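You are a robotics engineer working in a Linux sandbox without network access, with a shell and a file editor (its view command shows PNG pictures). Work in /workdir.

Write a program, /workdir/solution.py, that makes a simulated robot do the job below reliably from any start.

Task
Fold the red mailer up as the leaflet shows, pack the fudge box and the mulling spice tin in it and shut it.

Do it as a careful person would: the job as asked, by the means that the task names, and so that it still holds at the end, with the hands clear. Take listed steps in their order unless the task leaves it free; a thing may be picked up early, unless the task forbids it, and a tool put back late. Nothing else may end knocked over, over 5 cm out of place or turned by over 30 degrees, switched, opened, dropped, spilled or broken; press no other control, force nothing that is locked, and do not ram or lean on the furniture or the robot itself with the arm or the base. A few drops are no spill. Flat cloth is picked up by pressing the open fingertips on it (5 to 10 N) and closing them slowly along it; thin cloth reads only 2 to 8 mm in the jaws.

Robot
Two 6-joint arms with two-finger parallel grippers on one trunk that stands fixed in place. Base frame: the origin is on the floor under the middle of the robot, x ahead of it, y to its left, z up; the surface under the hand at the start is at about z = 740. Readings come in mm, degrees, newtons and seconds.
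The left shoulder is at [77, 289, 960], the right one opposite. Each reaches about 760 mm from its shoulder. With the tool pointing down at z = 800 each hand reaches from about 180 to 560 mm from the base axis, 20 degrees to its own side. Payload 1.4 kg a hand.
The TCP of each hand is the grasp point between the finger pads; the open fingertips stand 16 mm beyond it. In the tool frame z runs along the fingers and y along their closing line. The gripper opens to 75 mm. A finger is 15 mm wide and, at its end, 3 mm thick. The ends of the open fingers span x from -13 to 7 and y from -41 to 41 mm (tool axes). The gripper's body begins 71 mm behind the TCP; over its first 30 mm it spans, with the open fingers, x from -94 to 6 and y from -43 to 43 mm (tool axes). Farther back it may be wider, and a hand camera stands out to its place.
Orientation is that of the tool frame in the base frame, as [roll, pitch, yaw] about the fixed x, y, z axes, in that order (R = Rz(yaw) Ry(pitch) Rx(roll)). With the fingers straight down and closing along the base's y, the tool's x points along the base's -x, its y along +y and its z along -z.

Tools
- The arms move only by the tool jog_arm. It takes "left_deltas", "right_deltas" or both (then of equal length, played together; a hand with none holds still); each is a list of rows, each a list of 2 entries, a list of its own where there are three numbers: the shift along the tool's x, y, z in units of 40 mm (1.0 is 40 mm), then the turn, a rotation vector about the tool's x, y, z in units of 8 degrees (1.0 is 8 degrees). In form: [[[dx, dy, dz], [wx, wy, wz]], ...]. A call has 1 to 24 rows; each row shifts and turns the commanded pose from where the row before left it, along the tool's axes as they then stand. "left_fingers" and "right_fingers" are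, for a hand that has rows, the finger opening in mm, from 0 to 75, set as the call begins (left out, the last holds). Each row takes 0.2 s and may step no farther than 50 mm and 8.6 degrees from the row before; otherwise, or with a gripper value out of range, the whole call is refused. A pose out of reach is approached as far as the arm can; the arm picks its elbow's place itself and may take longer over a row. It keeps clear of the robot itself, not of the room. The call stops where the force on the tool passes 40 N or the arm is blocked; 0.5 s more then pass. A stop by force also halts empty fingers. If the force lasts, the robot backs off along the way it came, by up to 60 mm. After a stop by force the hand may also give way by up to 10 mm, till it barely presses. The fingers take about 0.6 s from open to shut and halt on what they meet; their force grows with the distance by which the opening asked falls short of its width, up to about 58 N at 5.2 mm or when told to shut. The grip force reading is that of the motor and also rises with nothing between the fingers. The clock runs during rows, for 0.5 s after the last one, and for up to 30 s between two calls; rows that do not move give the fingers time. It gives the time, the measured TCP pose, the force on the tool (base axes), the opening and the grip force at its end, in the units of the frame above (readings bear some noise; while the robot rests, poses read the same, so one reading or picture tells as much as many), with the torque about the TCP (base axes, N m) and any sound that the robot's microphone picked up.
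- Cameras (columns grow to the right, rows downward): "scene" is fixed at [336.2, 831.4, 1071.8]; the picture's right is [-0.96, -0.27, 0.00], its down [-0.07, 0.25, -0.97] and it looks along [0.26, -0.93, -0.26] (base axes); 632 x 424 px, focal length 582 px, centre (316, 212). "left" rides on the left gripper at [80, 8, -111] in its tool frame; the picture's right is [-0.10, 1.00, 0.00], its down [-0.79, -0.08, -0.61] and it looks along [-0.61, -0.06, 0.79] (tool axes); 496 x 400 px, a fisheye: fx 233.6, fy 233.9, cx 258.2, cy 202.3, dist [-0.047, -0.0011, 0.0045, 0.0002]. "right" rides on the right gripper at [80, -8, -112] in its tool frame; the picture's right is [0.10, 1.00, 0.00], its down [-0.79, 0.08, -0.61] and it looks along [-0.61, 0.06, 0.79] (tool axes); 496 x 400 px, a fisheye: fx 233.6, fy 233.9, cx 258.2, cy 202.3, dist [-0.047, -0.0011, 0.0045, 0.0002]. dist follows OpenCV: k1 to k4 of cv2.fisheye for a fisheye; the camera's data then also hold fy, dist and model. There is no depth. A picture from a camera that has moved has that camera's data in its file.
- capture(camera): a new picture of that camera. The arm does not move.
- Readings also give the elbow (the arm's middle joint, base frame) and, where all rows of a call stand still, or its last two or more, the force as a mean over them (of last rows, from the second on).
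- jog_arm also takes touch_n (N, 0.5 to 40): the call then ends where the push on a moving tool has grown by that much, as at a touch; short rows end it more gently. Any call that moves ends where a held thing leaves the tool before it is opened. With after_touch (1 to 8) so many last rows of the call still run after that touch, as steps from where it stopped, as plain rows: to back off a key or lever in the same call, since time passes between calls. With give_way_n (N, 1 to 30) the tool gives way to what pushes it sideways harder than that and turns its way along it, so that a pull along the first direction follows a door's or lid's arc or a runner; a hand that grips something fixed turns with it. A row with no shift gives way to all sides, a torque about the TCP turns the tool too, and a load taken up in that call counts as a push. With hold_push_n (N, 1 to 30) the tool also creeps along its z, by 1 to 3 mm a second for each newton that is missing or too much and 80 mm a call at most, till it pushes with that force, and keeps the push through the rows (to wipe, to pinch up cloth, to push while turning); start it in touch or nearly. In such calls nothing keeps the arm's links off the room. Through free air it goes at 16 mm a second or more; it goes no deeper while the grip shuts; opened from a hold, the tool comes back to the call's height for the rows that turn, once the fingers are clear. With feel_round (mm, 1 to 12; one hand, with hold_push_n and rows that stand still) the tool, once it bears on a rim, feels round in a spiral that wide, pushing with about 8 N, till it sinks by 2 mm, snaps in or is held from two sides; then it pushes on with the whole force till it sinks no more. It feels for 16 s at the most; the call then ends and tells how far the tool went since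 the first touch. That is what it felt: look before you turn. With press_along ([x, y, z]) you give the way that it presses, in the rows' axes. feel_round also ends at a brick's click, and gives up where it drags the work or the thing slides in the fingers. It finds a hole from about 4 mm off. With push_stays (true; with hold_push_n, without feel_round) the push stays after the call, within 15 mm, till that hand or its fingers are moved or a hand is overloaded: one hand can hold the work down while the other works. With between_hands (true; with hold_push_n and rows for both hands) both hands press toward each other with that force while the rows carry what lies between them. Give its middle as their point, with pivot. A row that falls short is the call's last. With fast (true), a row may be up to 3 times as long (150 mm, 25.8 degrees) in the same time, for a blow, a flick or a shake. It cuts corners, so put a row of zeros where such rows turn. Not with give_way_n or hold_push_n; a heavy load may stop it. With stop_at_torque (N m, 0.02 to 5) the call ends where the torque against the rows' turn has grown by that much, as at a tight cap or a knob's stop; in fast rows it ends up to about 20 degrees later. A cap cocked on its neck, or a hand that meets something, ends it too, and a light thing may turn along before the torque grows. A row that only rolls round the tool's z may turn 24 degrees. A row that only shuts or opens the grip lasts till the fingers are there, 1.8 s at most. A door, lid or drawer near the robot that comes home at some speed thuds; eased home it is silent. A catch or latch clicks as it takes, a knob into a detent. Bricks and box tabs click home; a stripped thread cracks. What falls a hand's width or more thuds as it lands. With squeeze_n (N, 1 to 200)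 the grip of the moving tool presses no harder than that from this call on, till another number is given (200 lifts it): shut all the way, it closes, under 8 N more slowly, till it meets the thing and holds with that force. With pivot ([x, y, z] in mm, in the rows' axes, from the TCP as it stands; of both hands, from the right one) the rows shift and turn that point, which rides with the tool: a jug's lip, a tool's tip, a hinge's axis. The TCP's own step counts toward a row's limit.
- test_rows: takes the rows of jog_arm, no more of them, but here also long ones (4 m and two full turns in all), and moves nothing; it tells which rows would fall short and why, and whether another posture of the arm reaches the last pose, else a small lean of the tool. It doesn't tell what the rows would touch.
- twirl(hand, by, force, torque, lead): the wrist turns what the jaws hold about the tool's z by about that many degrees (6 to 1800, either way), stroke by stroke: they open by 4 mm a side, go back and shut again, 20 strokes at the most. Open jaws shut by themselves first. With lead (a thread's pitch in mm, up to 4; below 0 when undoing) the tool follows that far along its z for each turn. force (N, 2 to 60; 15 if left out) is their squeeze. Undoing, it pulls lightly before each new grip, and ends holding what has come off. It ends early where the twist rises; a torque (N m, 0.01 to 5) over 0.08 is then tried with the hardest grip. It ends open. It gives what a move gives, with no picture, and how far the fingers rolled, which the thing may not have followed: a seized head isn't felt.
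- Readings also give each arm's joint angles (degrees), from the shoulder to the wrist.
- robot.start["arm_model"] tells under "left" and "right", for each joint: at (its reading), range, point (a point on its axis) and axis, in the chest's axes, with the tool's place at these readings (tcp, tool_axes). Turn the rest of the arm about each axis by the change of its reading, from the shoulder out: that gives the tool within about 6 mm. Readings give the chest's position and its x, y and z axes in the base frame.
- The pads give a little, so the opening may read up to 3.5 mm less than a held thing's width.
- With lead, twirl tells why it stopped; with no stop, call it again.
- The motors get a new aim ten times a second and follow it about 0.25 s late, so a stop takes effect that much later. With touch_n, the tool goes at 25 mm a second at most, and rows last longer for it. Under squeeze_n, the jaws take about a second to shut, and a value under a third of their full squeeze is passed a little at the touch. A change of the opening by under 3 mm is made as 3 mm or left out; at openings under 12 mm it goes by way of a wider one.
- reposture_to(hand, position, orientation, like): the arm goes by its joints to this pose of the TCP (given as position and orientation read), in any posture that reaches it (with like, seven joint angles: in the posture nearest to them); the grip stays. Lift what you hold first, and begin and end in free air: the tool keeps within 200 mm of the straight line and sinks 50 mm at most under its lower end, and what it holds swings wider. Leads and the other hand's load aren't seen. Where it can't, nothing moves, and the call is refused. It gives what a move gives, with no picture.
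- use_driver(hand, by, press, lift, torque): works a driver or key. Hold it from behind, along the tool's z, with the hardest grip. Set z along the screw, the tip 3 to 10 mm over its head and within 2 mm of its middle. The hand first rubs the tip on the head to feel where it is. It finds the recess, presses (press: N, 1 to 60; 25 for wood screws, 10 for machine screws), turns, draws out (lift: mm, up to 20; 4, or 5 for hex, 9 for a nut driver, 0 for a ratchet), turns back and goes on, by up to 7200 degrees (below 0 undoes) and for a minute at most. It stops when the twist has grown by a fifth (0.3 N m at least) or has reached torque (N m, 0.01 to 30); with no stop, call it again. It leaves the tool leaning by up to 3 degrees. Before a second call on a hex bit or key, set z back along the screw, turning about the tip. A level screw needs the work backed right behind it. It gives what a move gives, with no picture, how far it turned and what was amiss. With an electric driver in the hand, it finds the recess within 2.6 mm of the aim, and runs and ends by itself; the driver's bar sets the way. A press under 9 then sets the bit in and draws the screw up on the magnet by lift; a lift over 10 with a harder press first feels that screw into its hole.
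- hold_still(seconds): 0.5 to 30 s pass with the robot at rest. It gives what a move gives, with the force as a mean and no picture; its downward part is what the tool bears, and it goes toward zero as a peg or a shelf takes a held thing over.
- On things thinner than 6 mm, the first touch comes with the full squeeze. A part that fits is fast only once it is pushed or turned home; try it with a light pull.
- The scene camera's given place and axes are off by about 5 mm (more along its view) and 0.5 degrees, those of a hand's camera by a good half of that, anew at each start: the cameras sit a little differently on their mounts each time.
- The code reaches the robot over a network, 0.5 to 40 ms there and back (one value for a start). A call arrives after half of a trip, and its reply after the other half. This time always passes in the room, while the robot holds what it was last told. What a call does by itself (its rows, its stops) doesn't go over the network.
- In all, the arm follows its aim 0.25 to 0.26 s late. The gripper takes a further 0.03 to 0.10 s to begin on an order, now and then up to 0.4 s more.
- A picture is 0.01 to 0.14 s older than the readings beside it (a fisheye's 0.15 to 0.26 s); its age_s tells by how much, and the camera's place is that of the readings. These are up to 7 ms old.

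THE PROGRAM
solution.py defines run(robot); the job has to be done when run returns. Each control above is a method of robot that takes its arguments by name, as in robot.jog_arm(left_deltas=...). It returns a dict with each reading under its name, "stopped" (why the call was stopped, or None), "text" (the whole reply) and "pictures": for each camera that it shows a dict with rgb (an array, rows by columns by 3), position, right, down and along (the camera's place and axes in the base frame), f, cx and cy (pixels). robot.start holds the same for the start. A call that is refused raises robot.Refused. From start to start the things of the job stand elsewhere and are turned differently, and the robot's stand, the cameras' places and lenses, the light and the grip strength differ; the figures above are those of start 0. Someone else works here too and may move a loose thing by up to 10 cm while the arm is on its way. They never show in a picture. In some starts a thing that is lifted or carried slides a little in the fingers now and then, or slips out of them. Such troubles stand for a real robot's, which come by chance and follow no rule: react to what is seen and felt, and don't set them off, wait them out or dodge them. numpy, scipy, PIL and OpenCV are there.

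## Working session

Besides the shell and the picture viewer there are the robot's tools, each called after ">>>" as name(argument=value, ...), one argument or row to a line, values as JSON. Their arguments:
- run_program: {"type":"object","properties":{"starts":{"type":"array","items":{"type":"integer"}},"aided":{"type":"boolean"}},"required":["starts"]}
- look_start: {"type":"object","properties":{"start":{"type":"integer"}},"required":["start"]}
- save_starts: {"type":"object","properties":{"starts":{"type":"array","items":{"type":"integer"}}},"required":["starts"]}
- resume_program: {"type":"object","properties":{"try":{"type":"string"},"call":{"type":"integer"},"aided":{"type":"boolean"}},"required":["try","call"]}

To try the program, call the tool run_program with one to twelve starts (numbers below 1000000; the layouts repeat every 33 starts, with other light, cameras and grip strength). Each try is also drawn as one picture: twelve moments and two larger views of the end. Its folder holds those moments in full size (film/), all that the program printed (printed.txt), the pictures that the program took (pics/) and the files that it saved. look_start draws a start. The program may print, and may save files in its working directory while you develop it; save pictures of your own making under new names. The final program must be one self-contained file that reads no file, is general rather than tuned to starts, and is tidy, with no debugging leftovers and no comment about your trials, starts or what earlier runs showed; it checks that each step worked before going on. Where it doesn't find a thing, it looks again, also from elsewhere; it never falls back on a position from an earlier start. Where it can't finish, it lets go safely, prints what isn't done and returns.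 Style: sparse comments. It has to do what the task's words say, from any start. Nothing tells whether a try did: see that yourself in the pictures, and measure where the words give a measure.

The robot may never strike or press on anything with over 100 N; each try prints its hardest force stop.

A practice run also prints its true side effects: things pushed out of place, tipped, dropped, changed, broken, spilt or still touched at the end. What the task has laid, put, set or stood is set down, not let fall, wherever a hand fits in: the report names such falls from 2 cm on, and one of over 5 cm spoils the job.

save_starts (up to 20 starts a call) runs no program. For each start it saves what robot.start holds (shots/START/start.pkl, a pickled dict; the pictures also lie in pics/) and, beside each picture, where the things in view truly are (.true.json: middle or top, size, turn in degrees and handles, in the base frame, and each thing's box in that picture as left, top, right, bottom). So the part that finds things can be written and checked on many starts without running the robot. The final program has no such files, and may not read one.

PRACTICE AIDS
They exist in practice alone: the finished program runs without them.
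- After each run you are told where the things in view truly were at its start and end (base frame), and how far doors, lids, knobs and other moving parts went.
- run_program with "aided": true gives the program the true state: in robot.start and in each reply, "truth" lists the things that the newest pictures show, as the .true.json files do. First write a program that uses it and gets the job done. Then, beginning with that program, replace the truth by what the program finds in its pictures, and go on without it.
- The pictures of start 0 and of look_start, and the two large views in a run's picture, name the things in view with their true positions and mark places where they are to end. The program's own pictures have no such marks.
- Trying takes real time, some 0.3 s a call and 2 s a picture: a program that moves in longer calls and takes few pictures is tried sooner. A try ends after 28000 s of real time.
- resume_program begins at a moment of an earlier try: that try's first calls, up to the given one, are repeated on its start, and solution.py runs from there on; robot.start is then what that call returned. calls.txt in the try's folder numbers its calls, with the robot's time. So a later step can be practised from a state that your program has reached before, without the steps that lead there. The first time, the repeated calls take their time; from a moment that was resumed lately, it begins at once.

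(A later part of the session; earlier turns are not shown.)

```bash
cd /workdir; cat src/a_core.py src/b_shapes.py
```

```text
import re
from contextlib import suppress
from itertools import product

import cv2
import numpy as np
from scipy.ndimage import map_coordinates
from scipy.optimize import least_squares
from scipy.spatial import ConvexHull
from scipy.spatial.transform import Rotation

HANDS = ('left', 'right')
SIDE = {'left': 1, 'right': -1}
OTHER = {'left': 'right', 'right': 'left'}
TABLE = 740.0
inv = np.linalg.inv
norm = np.linalg.norm


class Trouble(Exception):
    pass


# ---------------------------------------------------------------- geometry

def unit(v):
    v = np.asarray(v, float)
    return v / norm(v)


def pose(p=(0, 0, 0), R=None):
    M = np.eye(4)
    M[:3, 3] = p
    if R is not None:
        M[:3, :3] = R
    return M


def rot(axis, deg):
    c, s = np.cos(np.radians(deg)), np.sin(np.radians(deg))
    if axis == 'x':
        return np.array([[1, 0, 0], [0, c, -s], [0, s, c]])
    if axis == 'y':
        return np.array([[c, 0, s], [0, 1, 0], [-s, 0, c]])
    return np.array([[c, -s, 0], [s, c, 0], [0, 0, 1]])


def turn(v):
    return cv2.Rodrigues(np.radians(np.asarray(v, float)))[0]


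def turn_of(R):
    return np.degrees(Rotation.from_matrix(R).as_rotvec())


def nudge(v):
    return pose(v[:3], turn(v[3:6]))


def gap(A, B):
    return np.r_[A[:3, :3].T @ (B[:3, 3] - A[:3, 3]), turn_of(A[:3, :3].T @ B[:3, :3])]


def blend(A, B, t):
    return A @ nudge(gap(A, B) * t)


def apply(M, X):
    return np.asarray(X, float) @ M[:3, :3].T + M[:3, 3]


def planar(x, y, yaw):
    return pose([x, y, TABLE], rot('z', yaw))


def yaw_of(M):
    return np.degrees(np.arctan2(M[1, 0], M[0, 0]))


def wrap(a, period=360):
    return (a + period / 2) % period - period / 2


DOWN = np.diag([-1., 1., -1.])
TIP = (0, 0, 16)


def lean(azimuth, tilt, roll=0):
    """Fingers tilted from straight down toward the azimuth."""
    return rot('z', azimuth) @ rot('y', -tilt) @ DOWN @ rot('z', roll)


def facing(camera, azimuth=0, tilt=0):
    """The camera's side toward one azimuth, then the fingers tilted toward the other."""
    return lean(azimuth, tilt, azimuth + 180 - camera)


def put(p, R, point=TIP):
    """Tool pose that has the tool's point at p."""
    return pose(np.asarray(p, float) - R @ np.asarray(point, float), R)


# ---------------------------------------------------------------- kinematics

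LOW = np.array([-148, -88, 2, -88, 2, -118.])
HIGH = np.array([173, 118, 175, 88, 178, 118.])
STIFFNESS = np.array([80, 80, 80, 10, 10, 10.])
UPPER, FORE, WRIST, HAND = 264.0, 252.2, 74.0, np.array([44, 0, 166.6])


def links(h, q):
    """Points and axes of the six joints, and the TCP pose."""
    s = SIDE[h]
    R = rot('z', -s * q[0])
    a, b, c = np.radians([q[1], q[1] + q[2] - 13.76, q[1] + q[2] + q[3]])
    steps = np.array([[0, 0, 0], [20, 0, 0], [UPPER * np.sin(a), 0, UPPER * np.cos(a)],
                      [FORE * np.sin(b), 0, FORE * np.cos(b)], [WRIST * np.sin(c), 0, WRIST * np.cos(c)], [0, 0, 0]])
    points = np.array([60, 300 * s, 960.]) + np.cumsum(steps, 0) @ R.T
    P = R @ rot('y', np.degrees(c))
    H = P @ rot('x', -s * (q[4] - 90)) @ rot('z', -s * q[5])
    axes = np.array([[0, 0, -s], R[:, 1], R[:, 1], R[:, 1], -s * P[:, 0], -s * H[:, 2]])
    return points, axes, pose(points[5] + H @ HAND, H)


def forward(h, q):
    return links(h, q)[2]


def inverse(h, P):
    """Joint angles for a TCP pose, and how far they are from their limits."""
    s = SIDE[h]
    R = P[:3, :3]
    w = P[:3, 3] - R @ HAND - [60, 300 * s, 960.]
    yaw = np.degrees(np.arctan2(w[1], w[0]))
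    z = R[:, 2] @ rot('z', yaw)
    pitch = np.degrees(np.arctan2(z[0], z[2])) % 360
    side = np.degrees(np.arcsin(np.clip(-z[1], -1, 1)))
    roll = yaw_of((rot('z', yaw) @ rot('y', pitch) @ rot('x', side)).T @ R)
    out = np.hypot(w[0], w[1]) - 20 - WRIST * np.sin(np.radians(pitch))
    up = w[2] - WRIST * np.cos(np.radians(pitch))
    far = np.hypot(out, up)
    bend = np.arccos(np.clip((far ** 2 - UPPER ** 2 - FORE ** 2) / (2 * UPPER * FORE), -1, 1))
    q1 = np.degrees(np.arctan2(out, up) - np.arctan2(FORE * np.sin(bend), UPPER + FORE * np.cos(bend)))
    q2 = np.degrees(bend) + 13.76
    q = np.array([-s * yaw, q1, q2, pitch - q1 - q2, 90 - s * side, -s * roll])
    return q, min((q - LOW).min(), (HIGH - q).min(), (UPPER + FORE - far) / 2)


def torques(h, q, force, point=TIP):
    points, axes, P = links(h, q)
    return (np.cross(apply(P, point) - points, force) * axes).sum(1) / 1000


def weight_torques(h, q):
    points, axes, P = links(h, q)
    masses = ((1.2, points[1:3].mean(0), 2), (1.0, points[2:4].mean(0), 3), (1.3, apply(P, [-44, 0, -130]), 6))
    tau = np.zeros(6)
    for m, c, n in masses:
        d = c - points[:n]
        tau[:n] += 0.00981 * m * (d[:, 0] * axes[:n, 1] - d[:, 1] * axes[:n, 0])
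    return tau


# ---------------------------------------------------------------- cameras

def camera_pose(pic):
    U, _, V = np.linalg.svd(np.column_stack([pic['right'], pic['down'], pic['along']]))
    return pose(pic['position'], U @ V)


def distort(t, k):
    return 1 + t * t * (k[0] + t * t * (k[1] + t * t * (k[2] + t * t * k[3])))


def project(pic, C, X):
    Y = (np.asarray(X, float) - C[:3, 3]) @ C[:3, :3]
    if 'dist' in pic:
        r = np.hypot(Y[..., 0], Y[..., 1]) + 1e-9
        t = np.minimum(np.arctan2(r, Y[..., 2]), 1.6)
        k = t * distort(t, pic['dist']) / r
    else:
        k = 1 / np.maximum(Y[..., 2], 1e-3)
    return np.stack([pic['cx'] + pic['f'] * k * Y[..., 0], pic['cy'] + pic.get('fy', pic['f']) * k * Y[..., 1]], -1)


def rays(pic, C, uv):
    uv = np.asarray(uv, float)
    x, y = (uv[..., 0] - pic['cx']) / pic['f'], (uv[..., 1] - pic['cy']) / pic.get('fy', pic['f'])
    d = np.hypot(x, y) + 1e-9
    t = np.arctan(d)
    if 'dist' in pic:
        for _ in range(8):
            t = d / distort(t, pic['dist'])
    return np.stack([np.sin(t) * x / d, np.sin(t) * y / d, np.cos(t)], -1) @ C[:3, :3].T


def on_plane(pic, C, uv, z):
    v = rays(pic, C, uv)
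    return C[:3, 3] + v * ((z - C[2, 3]) / v[..., 2])[..., None]


def sample(img, uv):
    return map_coordinates(img, [uv[..., 1], uv[..., 0]], order=1, mode='constant', cval=0)


def fingertip_pixel(pic, guess):
    x0, y0 = int(guess[0]) - 20, int(guess[1]) - 20
    w = cv2.resize(pic['rgb'][y0:y0 + 50, x0:x0 + 40, 0].astype(np.float32), None, fx=4, fy=4,
                   interpolation=cv2.INTER_CUBIC)
    labels = cv2.connectedComponents((w < np.percentile(w[150:], 15) + 35).astype(np.uint8))[1]
    ys, xs = np.nonzero(labels == np.bincount(labels[-8:].ravel(), minlength=2)[1:].argmax() + 1)
    if not len(ys) or ys.min() < 25 or ys.min() > 150:
        return None
    y, x = ys.min(), xs[ys <= ys.min() + 1].mean()
    column = w[:, int(x)]
    light, dark = np.median(column[y - 24:y - 10]), np.median(column[y + 4:y + 14])
    y += 6
    while y > 0 and column[y] < (light + dark) / 2:
        y -= 1
    return np.array([x0 + (x + .5) / 4 - .5, y0 + (y + 1) / 4 - .5]) if light - dark > 45 else None


# ---------------------------------------------------------------- arms

# Joint offsets, camera on its mount, shoulder mount, give of the joints under load, backlash.
CAL_MEAN = np.r_[np.zeros(12), 3, 0, 0, 0, -.9, 0, .15, .06, .02, .3, .5, .3, .08, 0, 0, .15, .08, .1]
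CAL_SPREAD = np.r_[1, 1.2, 1.2, 2.5, 2.5, 2.5, .4, .4, .8, .35, .35, .35, 10, 6, 3, .4, .7, .4,
                   .02, .03, .03, .15, .2, .02, .01, .01, .01, .08, .08, .01]


class Arm:
    """Relates the motors' readings to where the hand truly is."""

    def __init__(self, h, start):
        self.h = h
        self.cal = CAL_MEAN.copy()
        self.read(start)
        self.aim = self.reading.copy()
        self.goal = self.pose()
        self.lens = start['pictures'][h]
        self.mount = inv(self.reading) @ camera_pose(self.lens)
        self.given_mount = self.mount.copy()
        self.tips, self.white = [], None
        self.drag = np.array([[.27, .85, .55, .5, .5, .45]] * 2)
        self.load = np.zeros(6)
        self.push = (np.zeros(3), TIP)

    def read(self, reply):
        h = self.h
        self.reading = pose(reply[h + '_position'],
                            Rotation.from_euler('xyz', reply[h + '_orientation'], degrees=True).as_matrix())
        self.q = inverse(h, self.reading)[0]
        self.width, self.grip = reply[h + '_width'], reply[h + '_grip_force']
        self.force = np.array(reply.get(h + '_mean force', reply[h + '_wrist_force']), float)

    def pose(self, q=None, cal=None, load=0):
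        q = self.q if q is None else q
        c = self.cal if cal is None else cal
        tau = weight_torques(self.h, q) - load
        P = forward(self.h, q + c[:6] + c[18:24] * tau + c[24:30] * np.tanh(tau / .1))
        shoulder = np.array([60, 300 * SIDE[self.h], 920.])
        return pose(shoulder + c[12:15], turn(c[15:18])) @ pose(-shoulder) @ P

    def now(self):
        return self.pose(load=self.load)

    def miss(self, point=TIP):
        return apply(self.goal, point) - apply(self.now(), point)

    def softness(self, point=TIP):
        """Millimetres that the point gives for each newton."""
        J = np.array([torques(self.h, self.q, d, point) for d in np.eye(3)])
        return 1000 * (J / STIFFNESS) @ J.T

    def camera(self, q=None, cal=None, load=None):
        c = self.cal if cal is None else cal
        return self.pose(q, c, self.load if load is None else load) @ self.mount @ nudge(c[6:12])

    def solve(self, P, load=0):
        Q = P
        for _ in range(3):
            q, margin = inverse(self.h, Q)
            Q = forward(self.h, q) @ inv(self.pose(q, load=load)) @ P
        return inverse(self.h, Q)

    def sight_tips(self, pic):
        """The open fingertips in the picture fix the camera's place on its mount."""
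        X = np.array([[5.2, s * (self.width / 2 + 1.8), 16] for s in (-1, 1)])
        seen = [fingertip_pixel(pic, u) for u in project(pic, self.given_mount, X)]
        if self.width < 70 or any(u is None for u in seen):
            return
        fit = least_squares(lambda v: np.r_[(project(pic, pose(v) @ self.given_mount, X) - seen).ravel(), v / 8],
                            np.zeros(3))
        if fit.cost < 2:
            self.tips.append(fit.x)
            self.mount = pose(np.median(self.tips, 0)) @ self.given_mount


class Hands:
    """Moves both arms along true poses, making up for the joints' friction and softness."""

    def __init__(self, robot):
        self.robot = robot
        self.arm = {h: Arm(h, robot.start) for h in HANDS}
        self.reply = robot.start
        self.clicks, self.carrying = 0, False

    def take(self, reply):
        self.reply = reply
        self.clicks += reply['text'].count('click')
        for arm in self.arm.values():
            arm.read(reply)
        return reply

    def picture(self, name):
        return self.robot.capture(camera=name)['pictures'][name]

    def move(self, left=None, right=None, force=None, fingers=None, step=30, spin=7, wait=1, **options):
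        """left, right: a pose or a list of them. force: {hand: (force or one per pose, tool point)} to exert."""
        ways = {h: list(w) if isinstance(w, list) else [w] for h, w in zip(HANDS, (left, right)) if w is not None}
        force = force or {}
        for h in force:
            ways.setdefault(h, [self.arm[h].goal])
        count = max(map(len, ways.values()))
        ways = {h: [self.arm[h].goal] + w + w[-1:] * (count - len(w)) for h, w in ways.items()}
        poses, marks = {h: [] for h in ways}, []
        for i in range(count):
            gaps = [gap(w[i], w[i + 1]) for w in ways.values()]
            n = max(1, int(np.ceil(max(max(norm(g[:3]) / step, norm(g[3:]) / spin) for g in gaps) - 1e-6)))
            marks += [i - 1 + (j + 1) / n for j in range(n)]
            for h, w in ways.items():
                poses[h] += [blend(w[i], w[i + 1], (j + 1) / n) for j in range(n)]
        aims, heading = {}, {}
        for h in poses:
            pushes, point = force.get(h, (np.zeros(3), TIP))
            pushes = np.atleast_2d(pushes)
            pushes = np.column_stack([np.interp(marks, range(len(pushes)), f) for f in pushes.T])
            aims[h], heading[h] = self.aims_for(h, poses[h], pushes, point)
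        if not self.send(aims, wait, fingers or {}, options):
            return False
        for h in poses:
            arm = self.arm[h]
            arm.goal = poses[h][-1]
            if not arm.load.any():
                lag = (inverse(h, arm.aim)[0] - arm.q) * heading[h]
                for j in np.nonzero(heading[h] * (lag < 2.5))[0]:
                    k = int(heading[h][j] > 0)
                    arm.drag[k, j] += .6 * (np.clip(lag[j], .1, 1.6) - arm.drag[k, j])
        return True

    def grip(self, h, opening, wait=4, **options):
        """Sets the fingers while the arm keeps its aim."""
        return self.send({h: [self.arm[h].aim]}, wait, {h: opening}, options)

    def aims_for(self, h, poses, pushes, point):
        arm = self.arm[h]
        q_at, aims, heading = arm.q.copy(), [], np.zeros(6)
        for P, push in zip(poses, pushes):
            q, margin = arm.solve(P)
            load = torques(h, q, push, point)
            if load.any():
                q, margin = arm.solve(P, load)
            if margin < -3:
                raise Trouble('a pose is out of the %s arm\'s reach' % h)
            moving = np.abs(q - q_at) > .08
            heading = np.sign(q - q_at) * moving
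            q_at = np.where(moving, q, q_at)
            q = q + heading * np.where(heading > 0, arm.drag[1], arm.drag[0]) + np.degrees(load / STIFFNESS)
            q = np.clip(q, LOW + .5, HIGH - .5)
            q[2] = max(q[2], 17)
            aims.append(forward(h, q))
        arm.load, arm.push = load, (push, point)
        return aims, heading

    def send(self, aims, wait, fingers, options):
        for h, opening in fingers.items():
            options[h + '_fingers'] = float(np.clip(opening, 0, 75))
            aims.setdefault(h, [self.arm[h].aim] * len(next(iter(aims.values()))))
        rows = {h: [] for h in aims}
        last = {h: self.arm[h].aim for h in aims}
        for i in range(len(next(iter(aims.values())))):
            gaps = [gap(last[h], aims[h][i]) for h in aims]
            n = int(np.ceil(max(max(norm(g[:3]) / 48, norm(g[3:]) / 8.4, 1e-6) for g in gaps)))
            for h in aims:
                rows[h] += [blend(last[h], aims[h][i], (j + 1) / n) for j in range(n)]
                last[h] = aims[h][i]
        rows = {h: r + r[-1:] * wait for h, r in rows.items()}
        count = len(next(iter(rows.values())))
        for first in range(0, count, 24):
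            for h in rows:
                arm, deltas = self.arm[h], []
                for P in rows[h][first:first + 24]:
                    g = gap(arm.aim, P)
                    deltas.append([(g[:3] / 40).tolist(), (g[3:] / 8).tolist()])
                    arm.aim = P
                options[h + '_deltas'] = deltas
            try:
                reply = self.take(self.robot.jog_arm(**options))
            except self.robot.Refused as refusal:
                for h in rows:
                    self.anchor(h)
                    self.arm[h].goal = self.arm[h].now()
                raise Trouble('a move was refused (%s)' % refusal)
            if slip := not self.carrying and re.search(r'stopped in row (\d+).*left the tool', reply['text']):
                rest = {h: rows.get(h, [arm.aim] * count)[first + int(slip[1]) - 1:] for h, arm in self.arm.items()}
                for h in HANDS:
                    self.anchor(h)
                return self.send(rest, 0, {}, options)
            short = [h for h in rows if h + ' hand out of reach' in reply['text']]
            if reply['stopped'] or short:
                for h in HANDS if reply['stopped'] else short:
                    arm = self.arm[h]
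                    self.anchor(h)
                    arm.load, arm.push = np.zeros(6), (np.zeros(3), TIP)
                    arm.goal = arm.now()
                return False
        return True

    def anchor(self, h):
        """After a call that was cut short the aim is set anew to where the arm stands."""
        self.arm[h].aim = self.arm[h].reading.copy()
        with suppress(self.robot.Refused):
            self.take(self.robot.reposture_to(hand=h, position=self.reply[h + '_position'],
                                              orientation=self.reply[h + '_orientation']))

    def settle(self, *hands, within=1.0, point=TIP):
        """Repeats the last goal till the fingertips are there."""
        for _ in range(4):
            off = [h for h in hands if norm(self.arm[h].miss(point)) > within]
            if not off or not self.move(**{h: self.arm[h].goal for h in off}, wait=0):
                break

    def insist(self, h, along, point=TIP, within=1.0, most=14, tries=4):
        """Pushes harder or less along these directions till the fingertip is at its goal."""
        arm, along = self.arm[h], np.atleast_2d(along)
        for _ in range(tries):
            miss = along @ arm.miss(point)
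            if norm(miss) < within:
                return True
            push = arm.push[0] + np.linalg.solve(along @ arm.softness(point) @ along.T, miss) @ along
            if not self.move(force={h: (push * min(1, most / norm(push)), point)}):
                return False
        return norm(along @ arm.miss(point)) < 2 * within


# ---------------------------------------------------------------- the robot's bulk

def hull(points):
    h = ConvexHull(points)
    return np.asarray(points, float)[h.vertices], np.unique(h.equations.round(6), axis=0)


def block(lo, hi):
    return [[x, y, z] for x in (lo[0], hi[0]) for y in (lo[1], hi[1]) for z in (lo[2], hi[2])]


def prism(x, z0, z1, r):
    return [[x + r * np.cos(a), r * np.sin(a), z] for a in np.arange(8) * np.pi / 4 for z in (z0, z1)]


FINGER = np.array([[x, y, z] for x, z, t in ((6, 16, 3), (-6, 16, 3), (-20, 0, 5), (-45, -28, 8), (6, -45, 23), (6, -60, 23),
                                             (-45, -60, 23)) for y in (0, t)], float)
FINGER_HULLS = {s: hull(FINGER * [1, s, 1]) for s in (-1, 1)}
BODY_HULLS = [hull(p) for p in (
    block((-94, -43, -90), (6, 43, -60)), block((-97, -43, -60), (-45, 43, -48)), prism(-44, -90, -195, 31),
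    block((-15, -14, -126), (75, 14, -112)), block((72, -22, -135), (104, 22, -103)))]


def hand_hulls(opening):
    parts = []
    for s, (corners, planes) in FINGER_HULLS.items():
        shift = np.array([0, s * opening / 2, 0])
        parts.append((corners + shift, np.c_[planes[:, :3], planes[:, 3] - planes[:, :3] @ shift]))
    return parts + BODY_HULLS


def arm_balls(h, q, opening):
    """Centres and radii of balls that cover the arm, from the shoulder out."""
    points, axes, P = links(h, q)
    out = SIDE[h] * axes[4]
    along = lambda a, b, n, r: np.c_[np.linspace(a, b, n), np.full(n, r)]
    w = opening / 2
    hand = np.array([[-44, 0, -166, 33], [-44, 0, -135, 31], [-44, 0, -105, 31], [10, 0, -119, 12], [35, 0, -119, 12],
                     [60, 0, -119, 12], [88, 0, -119, 22]]
                    + [[x, y, -75, 30] for x in (-18, -70) for y in (-22, 22)]
                    + [[x, s * (w + y), z, r] for s in (-1, 1)
                       for x, y, z, r in ((-10, 8, -42, 20), (-40, 5, -45, 18), (-8, 3, -14, 15), (0, 2, 8, 8))], float)
    hand[:, :3] = apply(P, hand[:, :3])
    return np.r_[along(points[1], points[2], 6, 42), along(points[2], points[3], 7, 36),
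                 along(points[3] + 45 * out, points[4] + 78 * out, 3, 35), hand]


def ball_gap(a, b):
    return (norm(a[:, None, :3] - b[None, :, :3], axis=2) - a[:, None, 3] - b[None, :, 3]).min()


def stand_gap(h, balls):
    """Room to the robot's platform, its pole and the arm's own upper part."""
    b = balls[9:]
    d = np.maximum(np.abs(b[:, :3] - [30, 0, 812]) - [138, 405, 48], 0)
    own = np.r_[balls[:9], [[60, 300 * SIDE[h], z, 45] for z in (880, 920, 960)]]
    return min((norm(d, axis=1) - b[:, 3]).min(), (np.hypot(b[:, 0] + 32, b[:, 1]) - b[:, 3] - 35).min(),
               ball_gap(own, balls[16:]))


def hull_gaps(P, opening, points):
    """Distance of each point from the fingers and from the hand's body."""
    X = apply(inv(P), points)
    d = np.array([(X @ planes[:, :3].T + planes[:, 3]).max(1) for _, planes in hand_hulls(opening)])
    return d[:2].min(0), d[2:].min(0)
```

```bash
cd /workdir; wc -l src/*.py; cat src/c_mailer.py src/d_sight.py
```

```text
  443 src/a_core.py
   67 src/b_shapes.py
  102 src/c_mailer.py
  378 src/d_sight.py
  173 src/e_motion.py
  252 src/f_items.py
  384 src/g_tray.py
  227 src/h_lid.py
   64 src/i_run.py
 2090 total


# ---------------------------------------------------------------- the mailer
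# Its frame: x to the right, y toward the lid, z up from the table. Outlines are those of the flat blank.

OUT = {'left': -1, 'right': 1}


def both_sides(half):
    return half + [(-x, y) for x, y in half[::-1]]


PANELS = {  # parent, a point on the crease, the way out from it, outline
    'base': (None, (0, 0), (0, 0), both_sides([(93.3, -56.5), (93.3, 56.5)])),
    'front wall': ('base', (0, -56.5), (0, -1),
                   both_sides([(0, -109), (8, -112), (11, -120), (90, -120), (90, -56.5)])),
    'back wall': ('base', (0, 56.5), (0, 1), both_sides([(90, 56.5), (90, 119.4)])),
    'lid': ('back wall', (0, 119.4), (0, 1), both_sides([(82, 119.4), (82, 229)])),
    'tuck flap': ('lid', (0, 229), (0, 1), both_sides([(77, 229), (77, 266), (72, 279), (59, 284)]))}
EAR = [(90, 61), (141, 61), (141, 103.5), (116, 116.5), (90, 116.5)]
for _side, _s in OUT.items():
    for _name, _parent, _x, _outline in (
            ('front ear', 'front wall', 90, [(x, -y) for x, y in EAR[::-1]]),
            ('back ear', 'back wall', 90, EAR),
            ('outer wall', 'base', 93.3, [(93.3, -58), (156.3, -58), (156.3, 58), (93.3, 58)]),
            ('wall top', _side + ' outer wall', 156.3, [(156.3, -53), (163.1, -52.5), (163.1, 52.5), (156.3, 53)]),
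            ('inner wall', _side + ' wall top', 163.1, [(163.1, -52.5), (223.5, -51), (223.5, 51), (163.1, 52.5)]),
            ('lid wing', 'lid', 82, [(82, 122), (100, 127), (120, 146), (134, 170), (134, 203), (82, 221)])):
        PANELS[_side + ' ' + _name] = (_parent, (_s * _x, 0), (_s, 0), [(_s * x, y) for x, y in _outline[::_s]])
NAMES = list(PANELS)
CREASES = NAMES[1:]


def hangs_on(name, crease):
    return name == crease or (name != 'base' and hangs_on(PANELS[name][0], crease))


def panel_map():
    grid = np.full((900, 1000), -1, np.int16)
    for k, name in enumerate(NAMES):
        cv2.fillPoly(grid, [np.round((np.array(PANELS[name][3]) + [250, 140]) * 32).astype(np.int32)], k, shift=4)
    return grid


def panel_at(flat):
    cell = np.clip(np.round((flat[..., :2] + [250, 140]) * 2), 0, [999, 899]).astype(int)
    return PANEL_MAP[cell[..., 1], cell[..., 0]]


def rim(outline, spacing, inset=0):
    """Rows of x, y, the way out, and the number of the outline's side."""
    corners, rows = np.array(outline, float), []
    for k, (a, b) in enumerate(zip(corners, np.roll(corners, -1, 0))):
        length = norm(b - a)
        if length > 2 * inset + 1:
            d = (b - a) / length
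            out = np.array([d[1], -d[0]]) * np.sign(cv2.contourArea(corners.astype(np.float32), True))
            rows += [[*(a + d * t), *out, k] for t in np.linspace(inset, length - inset, int(length / spacing) + 1)]
    return np.array(rows)


def dots(outline, spacing=7):
    corners = np.array(outline, np.float32)
    lo, hi = corners.min(0), corners.max(0)
    inside = [(x, y) for x in np.arange(lo[0], hi[0], spacing) for y in np.arange(lo[1], hi[1], spacing)
              if cv2.pointPolygonTest(corners, (float(x), float(y)), True) > 2]
    flat = np.r_[rim(outline, 4)[:, :2], np.reshape(inside, (-1, 2))]
    return np.c_[flat, np.full(len(flat), 1.5)]


PANEL_MAP = panel_map()
DOTS = {name: dots(panel[3]) for name, panel in PANELS.items()}
RIM = np.vstack([np.c_[r, np.full(len(r), k)] for k, r in enumerate(rim(p[3], 5, 3) for p in PANELS.values())])
CUT = panel_at(RIM[:, :2] + 1.2 * RIM[:, 2:4]) < 0
HANGS = np.array([[hangs_on(name, crease) for crease in CREASES] for name in NAMES])
PIVOTS = np.array([[*p[1], 1.5] for p in PANELS.values()])
AXES = np.array([[p[2][1], -p[2][0], 0.] for p in PANELS.values()])


def frames(angles):
    """Where each panel of the flat blank is when the creases stand at these angles."""
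    F = {'base': np.eye(4)}
    for name, at, axis in zip(CREASES, PIVOTS[1:], AXES[1:]):
        R = turn(axis * angles.get(name, 0))
        F[name] = F[PANELS[name][0]] @ pose(at - R @ at, R)
    return F


def card_dots(angles, without=()):
    return np.vstack([apply(M, DOTS[name]) for name, M in frames(angles).items() if name not in without])


def first_hit(F, eye, points):
    """How far along the rays to the points the first panel lies, in shares of their lengths."""
    nearest = np.full(len(points), np.inf)
    for k, M in enumerate(F):
        start, way = (eye - M[:3, 3]) @ M[:3, :3], (points - eye) @ M[:3, :3]
        for z in (.2, 2.8):
            t = (z - start[2]) / (way[:, 2] + 1e-9)
            hit = (t > 0) & (panel_at(start + way * t[:, None]) == k)
            nearest[hit] = np.minimum(nearest[hit], t[hit])
    return nearest


# ---------------------------------------------------------------- sight

class View:
    """A hand's picture with the light's colour cast taken out and the robot's own parts masked."""

    def __init__(self, hands, h):
        self.arm = arm = hands.arm[h]
        self.pic = pic = hands.picture(h)
        self.q, self.load = arm.q.copy(), arm.load.copy()
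        rgb = pic['rgb'].astype(np.float32)
        if arm.white is None:
            low = rgb.min(2)
            white = np.median(rgb[low > np.percentile(low, 70)], 0)
            arm.white = white / white.mean()
        r, g, b = cv2.split(cv2.GaussianBlur(rgb / arm.white, (0, 0), .6))
        self.blue, self.warm, self.tan = b, (r - b) / (r + b + 15), (g - b) / (r + 25)
        self.green = (g - r) / (g + r + 15)
        self.free = clear_of_robot(self.camera(), arm, hands.arm[OTHER[h]])
        self.card = (self.warm > .33) & (r > 1.15 * g)
        self.light = (self.warm < .15) & (b > .45 * np.percentile(b, 95))

    def camera(self, cal=None):
        return self.arm.camera(self.q, cal, self.load)


def clear_of_robot(C, arm, mate):
    """The pixels that show neither the camera's own hand nor the other arm."""
    rows, columns = arm.lens['rgb'].shape[:2]
    v = rays(arm.lens, C, np.stack(np.meshgrid(np.arange(3.5, columns, 8), np.arange(3.5, rows, 8)), -1))
    balls = arm_balls(mate.h, mate.q, mate.width)
    way = apply(mate.now() @ inv(mate.reading), balls[:, :3]) - C[:3, 3]
    hidden = (v @ way.T > np.sqrt(np.maximum((way ** 2).sum(1) - (balls[:, 3] + 4) ** 2, 0))).any(2) | (v @ C[:3, 2] < .52)
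    hidden = cv2.resize(hidden.astype(np.uint8), (columns, rows), interpolation=cv2.INTER_NEAREST)
    for corners, _ in hand_hulls(arm.width)[:5]:
        a, b = np.triu_indices(len(corners))
        pixels = project(arm.lens, arm.mount, (corners[a] + corners[b]) / 2)
        cv2.fillConvexPoly(hidden, cv2.convexHull(np.round(pixels).astype(np.int32)), 1)
    return 1 - cv2.dilate(hidden, np.ones((7, 7), np.uint8))


def card_edges(F, eye, use):
    """Points of the outline against the background and of cut edges that face the eye."""
    rows = np.nonzero(use[RIM[:, 5].astype(int)])[0]
    M = F[RIM[rows, 5].astype(int)]
    mid = M[:, :3, 3] + M[:, :3, 0] * RIM[rows, :1] + M[:, :3, 1] * RIM[rows, 1:2] + 1.5 * M[:, :3, 2]
    out, face = M[:, :3, 0] * RIM[rows, 2:3] + M[:, :3, 1] * RIM[rows, 3:4], M[:, :3, 2]
    along, ray = np.cross(face, out), mid - eye
    across = np.cross(along, ray)
    across *= np.sign((across * out).sum(1, keepdims=True) + 1e-9) / (norm(across, axis=1, keepdims=True) + 1e-9)
    X = mid + 1.5 * face * np.sign((across * face).sum(1, keepdims=True))
    broad = norm(np.cross(along, ray), axis=1) > .3 * norm(ray, axis=1)
    outline = broad & np.isinf(first_hit(F, eye, np.r_[X + .9 * across, X + 4 * across])).reshape(2, -1).all(0)
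    cut = broad & CUT[rows] & ((out * ray).sum(1) < -.4 * norm(ray, axis=1))
    cut[cut] = ((first_hit(F, eye, mid[cut] + 1.5 * out[cut]) > .99)
                & (np.abs(first_hit(F, eye, mid[cut] + 5 * out[cut]) - 1) > .02))
    both = lambda a, b: np.r_[a[outline], b[cut]]
    return both(X, mid), both(along, along), both(across, across), both(rows, rows), both(~outline, cut)


def edges_in_view(lens, free, C, F, use):
    """The edge points that a camera has in view, with their pixels, ways along and across, and pixels per mm."""
    X, along, across, rows, cut = card_edges(F, C[:3, 3], use)
    u = project(lens, C, X)
    keep = sample(free, u) > .5
    X, along, across, rows, cut, u = (a[keep] for a in (X, along, across, rows, cut, u))
    t = project(lens, C, X + along) - u
    n = np.c_[t[:, 1], -t[:, 0]] / (norm(t, axis=1, keepdims=True) + 1e-9)
    n *= np.sign(((project(lens, C, X + across) - u) * n).sum(1, keepdims=True))
    slope = np.column_stack([((project(lens, C, X + .1 * e) - u) * n).sum(1) * 10 for e in np.eye(3)])
    return dict(X=X, rows=rows, cut=cut, u=u, t=t, n=n, slope=slope)


def edge_jacobian(e, chosen, C, F):
    """How the chosen points move across their edges with the camera and the creases, and their variance."""
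    X, g, rows, cut = (e[k][chosen] for k in ('X', 'slope', 'rows', 'cut'))
    pivots = np.einsum('kij,kj->ki', F[1:, :3, :3], PIVOTS[1:]) + F[1:, :3, 3]
    axes = np.einsum('kij,kj->ki', F[1:, :3, :3], AXES[1:])
    swing = np.einsum('nkj,nj->nk', np.cross(axes, X[:, None] - pivots), g) * HANGS[RIM[rows, 5].astype(int)]
    _, side, count = np.unique(RIM[rows, 4] + 20 * RIM[rows, 5], return_inverse=True, return_counts=True)
    return (np.c_[-g @ C[:3, :3], np.radians(np.c_[np.cross(g, X - C[:3, 3]) @ C[:3, :3], swing])],
            (.3 + .3 * cut + .2 * (g * g).sum(1)) * (1 + count[side] / 3))


def find_edges(view, C, F, use, reach):
    """Adds to each edge point its pixel offset, whether it was found, and whether the picture denies it."""
    e = edges_in_view(view.pic, view.free, C, F, use)
    u, t, n, cut = e['u'], e['t'], e['n'], e['cut']
    s = np.arange(-reach - 3.5, reach + 3.6, .5)
    line = u[:, None] + n[:, None] * s[:, None]
    blue, warm, tan = (np.mean([sample(image, line + k * t[:, None]) for k in ks], 0) for image, ks in (
        (view.blue, (-1.5, 0, 1.5)), (view.warm, (-1.5, 0, 1.5)), (view.tan, (-3, -1.5, 0, 1.5, 3))))
    inner, before, at, after, outer = slice(0, -14), slice(6, -8), slice(7, -7), slice(8, -6), slice(14, None)
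    level = (blue[:, inner] + blue[:, outer]) / 2
    step = ((warm[:, inner] > .25) & (warm[:, outer] < .16) & (blue[:, outer] > 1.6 * blue[:, inner] + 12)
            & (blue[:, at] <= level) & (blue[:, after] > level))
    step_at = .5 * (level - blue[:, at]) / np.maximum(blue[:, after] - blue[:, at], 1e-3)
    ridge = ((tan[:, at] - np.maximum(tan[:, inner], tan[:, outer]) > .035) & (warm[:, at] > .15)
             & (tan[:, at] >= tan[:, before]) & (tan[:, at] > tan[:, after]))
    ridge_at = .25 * (tan[:, after] - tan[:, before]) / np.maximum(2 * tan[:, at] - tan[:, after] - tan[:, before], 1e-6)
    seen = np.where(cut[:, None], ridge, step) & (sample(view.free, line[:, at]) > .5)
    offsets = s[at] + np.where(cut[:, None], ridge_at, step_at)
    i, j = np.arange(len(u)), np.where(seen, np.abs(offsets), 1e9).argmin(1)
    found, middle = seen[i, j], len(s) // 2
    on = lambda mask, k: sample(mask, line[:, middle + k]) > .5
    denied = ~found & np.where(cut, on(view.card, 0) | on(view.light, 0), on(view.card, 6) | on(view.light, -6))
    return dict(e, offset=offsets[i, j], found=found, denied=denied)


def edge_score(e):
    weight = np.where(e['cut'], .7, 1)
    return (weight * (e['found'] / (1 + (e['offset'] / 3) ** 2) - .7 * e['denied'])).sum()


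def panel_frames(angles):
    return np.array(list(frames(dict(zip(CREASES, angles))).values()))


def fit_edges(view, guess, start, spread, use, reaches):
    """Fits the camera's pose in the mailer's frame and the creases' angles; gives them with their information."""
    (C0, angles0), (C, angles) = guess, start
    prior = inv(spread)
    for reach in reaches:
        F = panel_frames(angles)
        e = find_edges(view, C, F, use, reach)
        (J, variance), offset = edge_jacobian(e, e['found'], C, F), e['offset'][e['found']]
        off, d = np.r_[gap(C0, C), angles - angles0], np.zeros(len(prior))
        for scale in (.6, .4, .3, .3):
            w = 1 / variance / (1 + ((offset - J @ d) / max(1, scale * reach)) ** 2) ** 2
            information = (J.T * w) @ J
            d = np.linalg.solve(prior + information, (J.T * w) @ offset - prior @ off)
        pull = (J.T * w) @ (offset - J @ d)
        C, angles = C @ nudge(d[:6]), angles + d[6:]
    return C, angles, information, pull


def sweep(view, C, F, use, shift, spin):
    """Searches for the slide and turn on the table that lays the model over the red in the picture."""
    X, _, across, _, cut = card_edges(F, C[:3, 3], use)
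    X, across = X[~cut][::2], across[~cut][::2]
    body = np.vstack([apply(M, DOTS[name][::40]) for M, name, wanted in zip(F, NAMES, use) if wanted])
    points = np.r_[X + 6 * across, X - 6 * across, body]
    signs = np.r_[-np.ones(len(X)), np.ones(len(X) + len(body))]
    image = np.pad((view.card.astype(np.float32) - view.light) * view.free, 1)
    random = np.random.default_rng(0)
    size = np.array([shift, shift, spin])
    trials = np.r_[np.zeros((1, 3)), random.uniform(-1, 1, (int(np.clip(shift ** 2 * spin / 300, 300, 9000)), 3)) * size]
    for jitter in (.12, .06, .03, .015, 0):
        c, s = np.cos(np.radians(trials[:, 2:])), np.sin(np.radians(trials[:, 2:]))
        moved = np.stack([c * points[:, 0] - s * points[:, 1] + trials[:, :1], s * points[:, 0] + c * points[:, 1]
                          + trials[:, 1:2], 0 * c + points[:, 2]], -1)
        u = np.clip(np.round(project(view.pic, C, moved)) + 1, 0, np.array(image.shape[::-1]) - 1).astype(int)
        scores = image[u[..., 1], u[..., 0]] @ signs / len(signs) - .01 * ((trials / size) ** 2).sum(1)
        best = trials[np.argsort(-scores)[:25]]
        trials = np.r_[best, np.repeat(best, 12, 0) + random.normal(size=(300, 3)) * jitter * np.clip(size, 15, [130, 130, 70])]
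    return pose([*best[0, :2], 0], rot('z', best[0, 2]))


class Tracker:
    """Kalman filter over both arms' calibration, the mailer's place and its creases' angles."""
    CAL = {'left': slice(0, 30), 'right': slice(30, 60)}
    PLACE, ANGLES = slice(60, 63), slice(63, None)

    def __init__(self, hands):
        self.hands = hands
        self.x = np.r_[CAL_MEAN, CAL_MEAN, 400, 0, 0, np.zeros(len(CREASES))]
        self.P = np.diag(np.r_[CAL_SPREAD, CAL_SPREAD, 200, 200, 180, np.full(len(CREASES), .2)] ** 2)
        self.rocking, self.table_edge = .1, 290

    @property
    def B(self):
        return planar(*self.x[self.PLACE])

    @property
    def angles(self):
        return dict(zip(CREASES, self.x[self.ANGLES]))

    def doubt(self, name):
        k = 63 + CREASES.index(name)
        return np.sqrt(self.P[k, k])

    def expect(self, angles, spread):
        for name, angle in angles.items():
            k = 63 + CREASES.index(name)
            self.x[k], self.P[k], self.P[:, k] = angle, 0, 0
            self.P[k, k] = spread ** 2

    def loosen(self, spread, *names):
        for name in names:
            k = 63 + CREASES.index(name)
            self.P[k, k] += spread ** 2

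    def moved(self, shift, spin, to=None):
        if to is not None:
            self.x[self.PLACE] = *to[:2, 3], yaw_of(to)
        self.P[self.PLACE, self.PLACE] += np.diag([shift, shift, spin]) ** 2

    def predict(self, view, x):
        """The camera in the mailer's frame, and how it and the angles change with the state."""
        seen_from = lambda x: inv(planar(*x[self.PLACE])) @ view.camera(x[self.CAL[view.arm.h]])
        C, J = seen_from(x), np.zeros((6 + len(CREASES), len(x)))
        for k in np.r_[self.CAL[view.arm.h], self.PLACE]:
            J[:6, k] = gap(C, seen_from(x + .01 * (np.arange(len(x)) == k))) / .01
        J[6:, self.ANGLES] = np.eye(len(CREASES))
        return C, J

    def noise(self, C):
        rock = np.column_stack([gap(C, nudge(v) @ C) for v in np.diag([0, 0, 1.5, 1, 1, 0]) * self.rocking])
        N = np.diag(np.r_[[.4] * 3, [.1] * 3, [.3] * len(CREASES)] ** 2)
        N[:6, :6] += rock @ rock.T
        return N

    def match(self, view, search, spin=0):
        """Fits the model to the picture; search gives ranges for the creases that may stand anywhere."""
        C0, J = self.predict(view, self.x)
        spread = J @ self.P @ J.T + self.noise(C0)
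        guess = C0, self.x[self.ANGLES]
        C, angles = pose(R=rot('z', -spin)) @ C0, guess[1].copy()
        use = ~HANGS[:, [CREASES.index(name) for name in search]].any(1)
        shift = 3 * np.sqrt(np.trace(spread[:3, :3]) / 2 + np.trace(spread[3:6, 3:6]) * 4)
        if shift > 14:
            yaw = np.sqrt(self.P[62, 62])
            C = inv(sweep(view, C, panel_frames(angles), use, min(shift, 230), min(3 * yaw + 3, 30))) @ C
        wide = (16, 12) if shift > 30 else ()
        C, angles = fit_edges(view, guess, (C, angles), spread, use, wide + (9, 6, 4))[:2]
        for name, (low, high) in search.items():
            k = CREASES.index(name)
            use = ~HANGS[:, [CREASES.index(n) for n in list(search)[list(search).index(name) + 1:]]].any(1)

            def merit(angle):
                F = panel_frames(np.where(np.arange(len(angles)) == k, angle, angles))
                return edge_score(find_edges(view, C, F, use, 4)) - ((angle - guess[1][k]) / self.doubt(name)) ** 2 / 2

            angles[k] = max(np.arange(low, high + 1, 4), key=merit)
        C, angles, information, pull = fit_edges(view, guess, (C, angles), spread, use, (6, 4, 3, 2.5))
        e, off = find_edges(view, C, panel_frames(angles), use, 2.5), np.r_[gap(C0, C), angles - guess[1]]
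        found, surprise = e['found'].sum(), off @ np.linalg.solve(spread, off)
        good = found > 25 and e['denied'].sum() < .35 * found and surprise < 45
        return dict(C=C, angles=angles, information=information, pull=pull, good=good, score=edge_score(e) - surprise / 2,
                    edges=e, surprise=surprise)

    def promise(self, h, P, names):
        """The largest doubt about these creases that a look from this hand pose would leave."""
        arm, F = self.hands.arm[h], panel_frames(self.x[self.ANGLES])
        W = P @ arm.mount
        C = inv(self.B) @ W
        e = edges_in_view(arm.lens, clear_of_robot(W, arm, self.hands.arm[OTHER[h]]), C, F, np.ones(len(NAMES), bool))
        ray = rays(arm.lens, W, e['u'])
        on_light = W[0, 3] + ray[:, 0] * (W[2, 3] - TABLE) / np.maximum(-ray[:, 2], 1e-3) > self.table_edge + 15
        J, variance = edge_jacobian(e, on_light | e['cut'], C, F)
        prior = np.diag(np.r_[[4] * 3, [1] * 3, np.sqrt(np.diag(self.P)[self.ANGLES]) + .3] ** -2)
        doubts = np.sqrt(np.diag(inv(prior + (J.T / (variance * (1 + 2 * e['cut'][on_light | e['cut']]))) @ J)))
        return max([norm(doubts[:3])] + [doubts[6 + CREASES.index(name)] for name in names])

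    def absorb(self, view, fit):
        one = np.eye(len(fit['pull']))
        soften = inv(one + fit['information'] @ self.noise(fit['C']))
        information, pull = soften @ fit['information'], soften @ fit['pull']
        x = self.x.copy()
        x[self.PLACE] = *(B := view.camera() @ inv(fit['C']))[:2, 3], x[62] + wrap(yaw_of(B) - x[62])
        for _ in range(3):
            C, J = self.predict(view, x)
            gain = self.P @ J.T @ inv(one + information @ J @ self.P @ J.T)
            off = np.r_[gap(fit['C'], C), x[self.ANGLES] - fit['angles']] + J @ (self.x - x)
            x = self.x + gain @ (pull - information @ off)
        P = self.P - gain @ information @ J @ self.P
        self.x, self.P = x, (P + P.T) / 2
        for h, arm in self.hands.arm.items():
            before = arm.now()
            arm.cal = x[self.CAL[h]].copy()
            arm.goal = arm.now() @ inv(before) @ arm.goal

    def look(self, h, search=None):
        """Takes a picture and brings the state up to date; tells whether the mailer was recognised."""
        self.view = view = View(self.hands, h)
        view.arm.sight_tips(view.pic)
        offsets = np.arange(6) + self.CAL[h].start
        self.P[offsets, offsets] += .06 ** 2
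        search, sure = search or {}, self.P.copy()
        dump_look(self, view, search); self.searched = search #dev
        if self.P[62, 62] > 90 ** 2:
            fit = max((self.match(view, search, spin) for spin in range(0, 360, 45)), key=lambda f: f['score'])
        else:
            fit = self.match(view, search)
        for shift, spin, bend in ((8, 3, 4), (45, 12, 6)):
            if fit['good']:
                break
            report_look(self, view, fit, 'BAD') #dev
            self.moved(shift, spin)
            self.loosen(bend, *[name for name, angle in self.angles.items() if abs(angle) > 3])
            fit = self.match(view, search)
        if fit['good']:
            before = self.B, view.camera() #dev
            self.absorb(view, fit)
            report_look(self, view, fit, 'ok', before) #dev
        else:
            report_look(self, view, fit, 'LOST') #dev
            self.P = sure
        return fit['good']


ITEMS = {'fudge box': dict(size=(125, 42, 18), squeeze=11), 'mulling spice tin': dict(size=(80, 48, 18), squeeze=22)}
BEARINGS = np.array([[np.cos(a), np.sin(a)] for a in np.arange(32) * np.pi / 16])
CELL, CORNER = 1.6, np.array([120, -680])


def from_above(view, height, *images):
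    """The images as they would look on a level plane; columns run along x, rows along y."""
    x, y = np.meshgrid(np.arange(448) * CELL + CORNER[0], np.arange(848) * CELL + CORNER[1])
    u = project(view.pic, view.camera(), np.stack([x, y, np.full(x.shape, height)], -1)).astype(np.float32)
    return [cv2.remap(image.astype(np.float32), u[..., 0], u[..., 1], cv2.INTER_LINEAR) for image in images]


def near_edge(view):
    """The x at which the table begins, or None if the picture does not show it."""
    card, light, free = (image[150:-150] for image in from_above(view, TABLE, view.card, view.light, view.free))
    seen = (free > .99) & (card < .5)
    share = ((light > .5) & seen).sum(0)[:140] / np.maximum(seen.sum(0)[:140], 1)
    known = seen.sum(0)[:140] > 60
    off = np.nonzero(known & (share < .6))[0]
    if known[60:].all():
        return CORNER[0] + CELL * (off.max() + 4 if len(off) else known.argmax())


def item_blobs(view, name, height):
    """Outlines of patches of the item's colour, and which of their points border on what is in view."""
    tan, green, blue, card, light, free = from_above(view, height, view.tan, view.green, view.blue, view.card, view.light, view.free)
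    ground, free = (card + light > .5) & (free > .99), free > .99
    if name == 'fudge box':
        tan = cv2.GaussianBlur(tan - .5 * green * (green > -.12), (0, 0), 1)
        plain = np.where((light > .9) & free, tan, np.median(tan[(light > .9) & free]) if (light[free] > .9).any() else 0)
        plain = cv2.medianBlur(np.clip(plain[::4, ::4] * 1000 + 100, 0, 255).astype(np.uint8), 25)
        tan -= (cv2.resize(plain.astype(np.float32), tan.shape[::-1]) - 100) / 1000
        masks = [(tan > level) & (green < .02) & (green > -.2) for level in (.016, .028, .05, .09)]
    else:
        masks = [(green > level) & (tan > -.02) for level in (.07, .14)]
    smooth = cv2.GaussianBlur(blue, (0, 0), 4)
    texture = np.abs(cv2.GaussianBlur(blue, (0, 0), .8) - smooth) / (smooth + 10)
    a, b, _ = ITEMS[name]['size']
    square = lambda n: np.ones((n, n), np.uint8)
    open_view = cv2.erode(free.astype(np.uint8), square(7))
    for mask in masks:
        mask = cv2.morphologyEx((mask & free).astype(np.uint8), cv2.MORPH_CLOSE, square(3))
        for contour in cv2.findContours(cv2.morphologyEx(mask, cv2.MORPH_OPEN, square(5)), cv2.RETR_EXTERNAL,
                                        cv2.CHAIN_APPROX_NONE)[0]:
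            area, cells = cv2.contourArea(contour), contour[:, 0]
            if not .3 < area * CELL ** 2 / (a * b) < 4 or area < .75 * cv2.contourArea(cv2.convexHull(contour)):
                continue
            filled = cv2.drawContours(np.zeros_like(mask), [contour], 0, 1, -1)
            around = (cv2.dilate(filled, square(21)) > cv2.dilate(filled, square(9))) & free
            inside = filled > 0
            lettered = np.median(texture[inside]) > .009 and np.median(tan[inside]) > .035
            if around.any() and lettered and (height > TABLE + 10 or ground[around].mean() > .93):
                yield cells * CELL + CORNER, open_view[cells[:, 1], cells[:, 0]] > 0


def find_item(view, name, floor=TABLE):
    """The item's underside pose and its size as it lies, or None if it is not seen."""
    eye, fits = view.camera()[:3, 3], []
    a, b, c = ITEMS[name]['size']
    for outline, shown in item_blobs(view, name, floor + 9):
        reach, middle = outline @ BEARINGS.T, outline.mean(0)
        shown = shown[reach.argmax(0)]
        for size, handicap in (((a, b, c), 0), ((a, c, b), 1.2)):
            corners = np.array(block((-size[0] / 2, -size[1] / 2, 0), (size[0] / 2, size[1] / 2, size[2])))

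            def misfit(v):
                X = corners @ rot('z', v[2]).T + [v[0], v[1], floor] - eye
                d = ((eye + X * (floor + 9 - eye[2]) / X[:, 2:])[:, :2] @ BEARINGS.T).max(0) - reach.max(0) - v[3]
                return np.r_[np.where(shown | (d < 0), d, .05 * d), 2 * v[3]]

            for yaw in (0, 60, 120):
                fit = least_squares(misfit, [*middle, yaw, 0], loss='soft_l1', f_scale=2, max_nfev=20)
                error = np.sqrt(2 * fit.cost / len(BEARINGS)) * 200 / max(200, norm(np.r_[middle, floor] - eye))
                fits.append(dict(pose=pose([*fit.x[:2], floor], rot('z', fit.x[2])), size=size, whole=shown.mean() > .8,
                                 error=error + handicap + 3 * (1 - shown.mean())))
    return min((fit for fit in fits if fit['error'] < 3.2), key=lambda fit: fit['error'], default=None)
```

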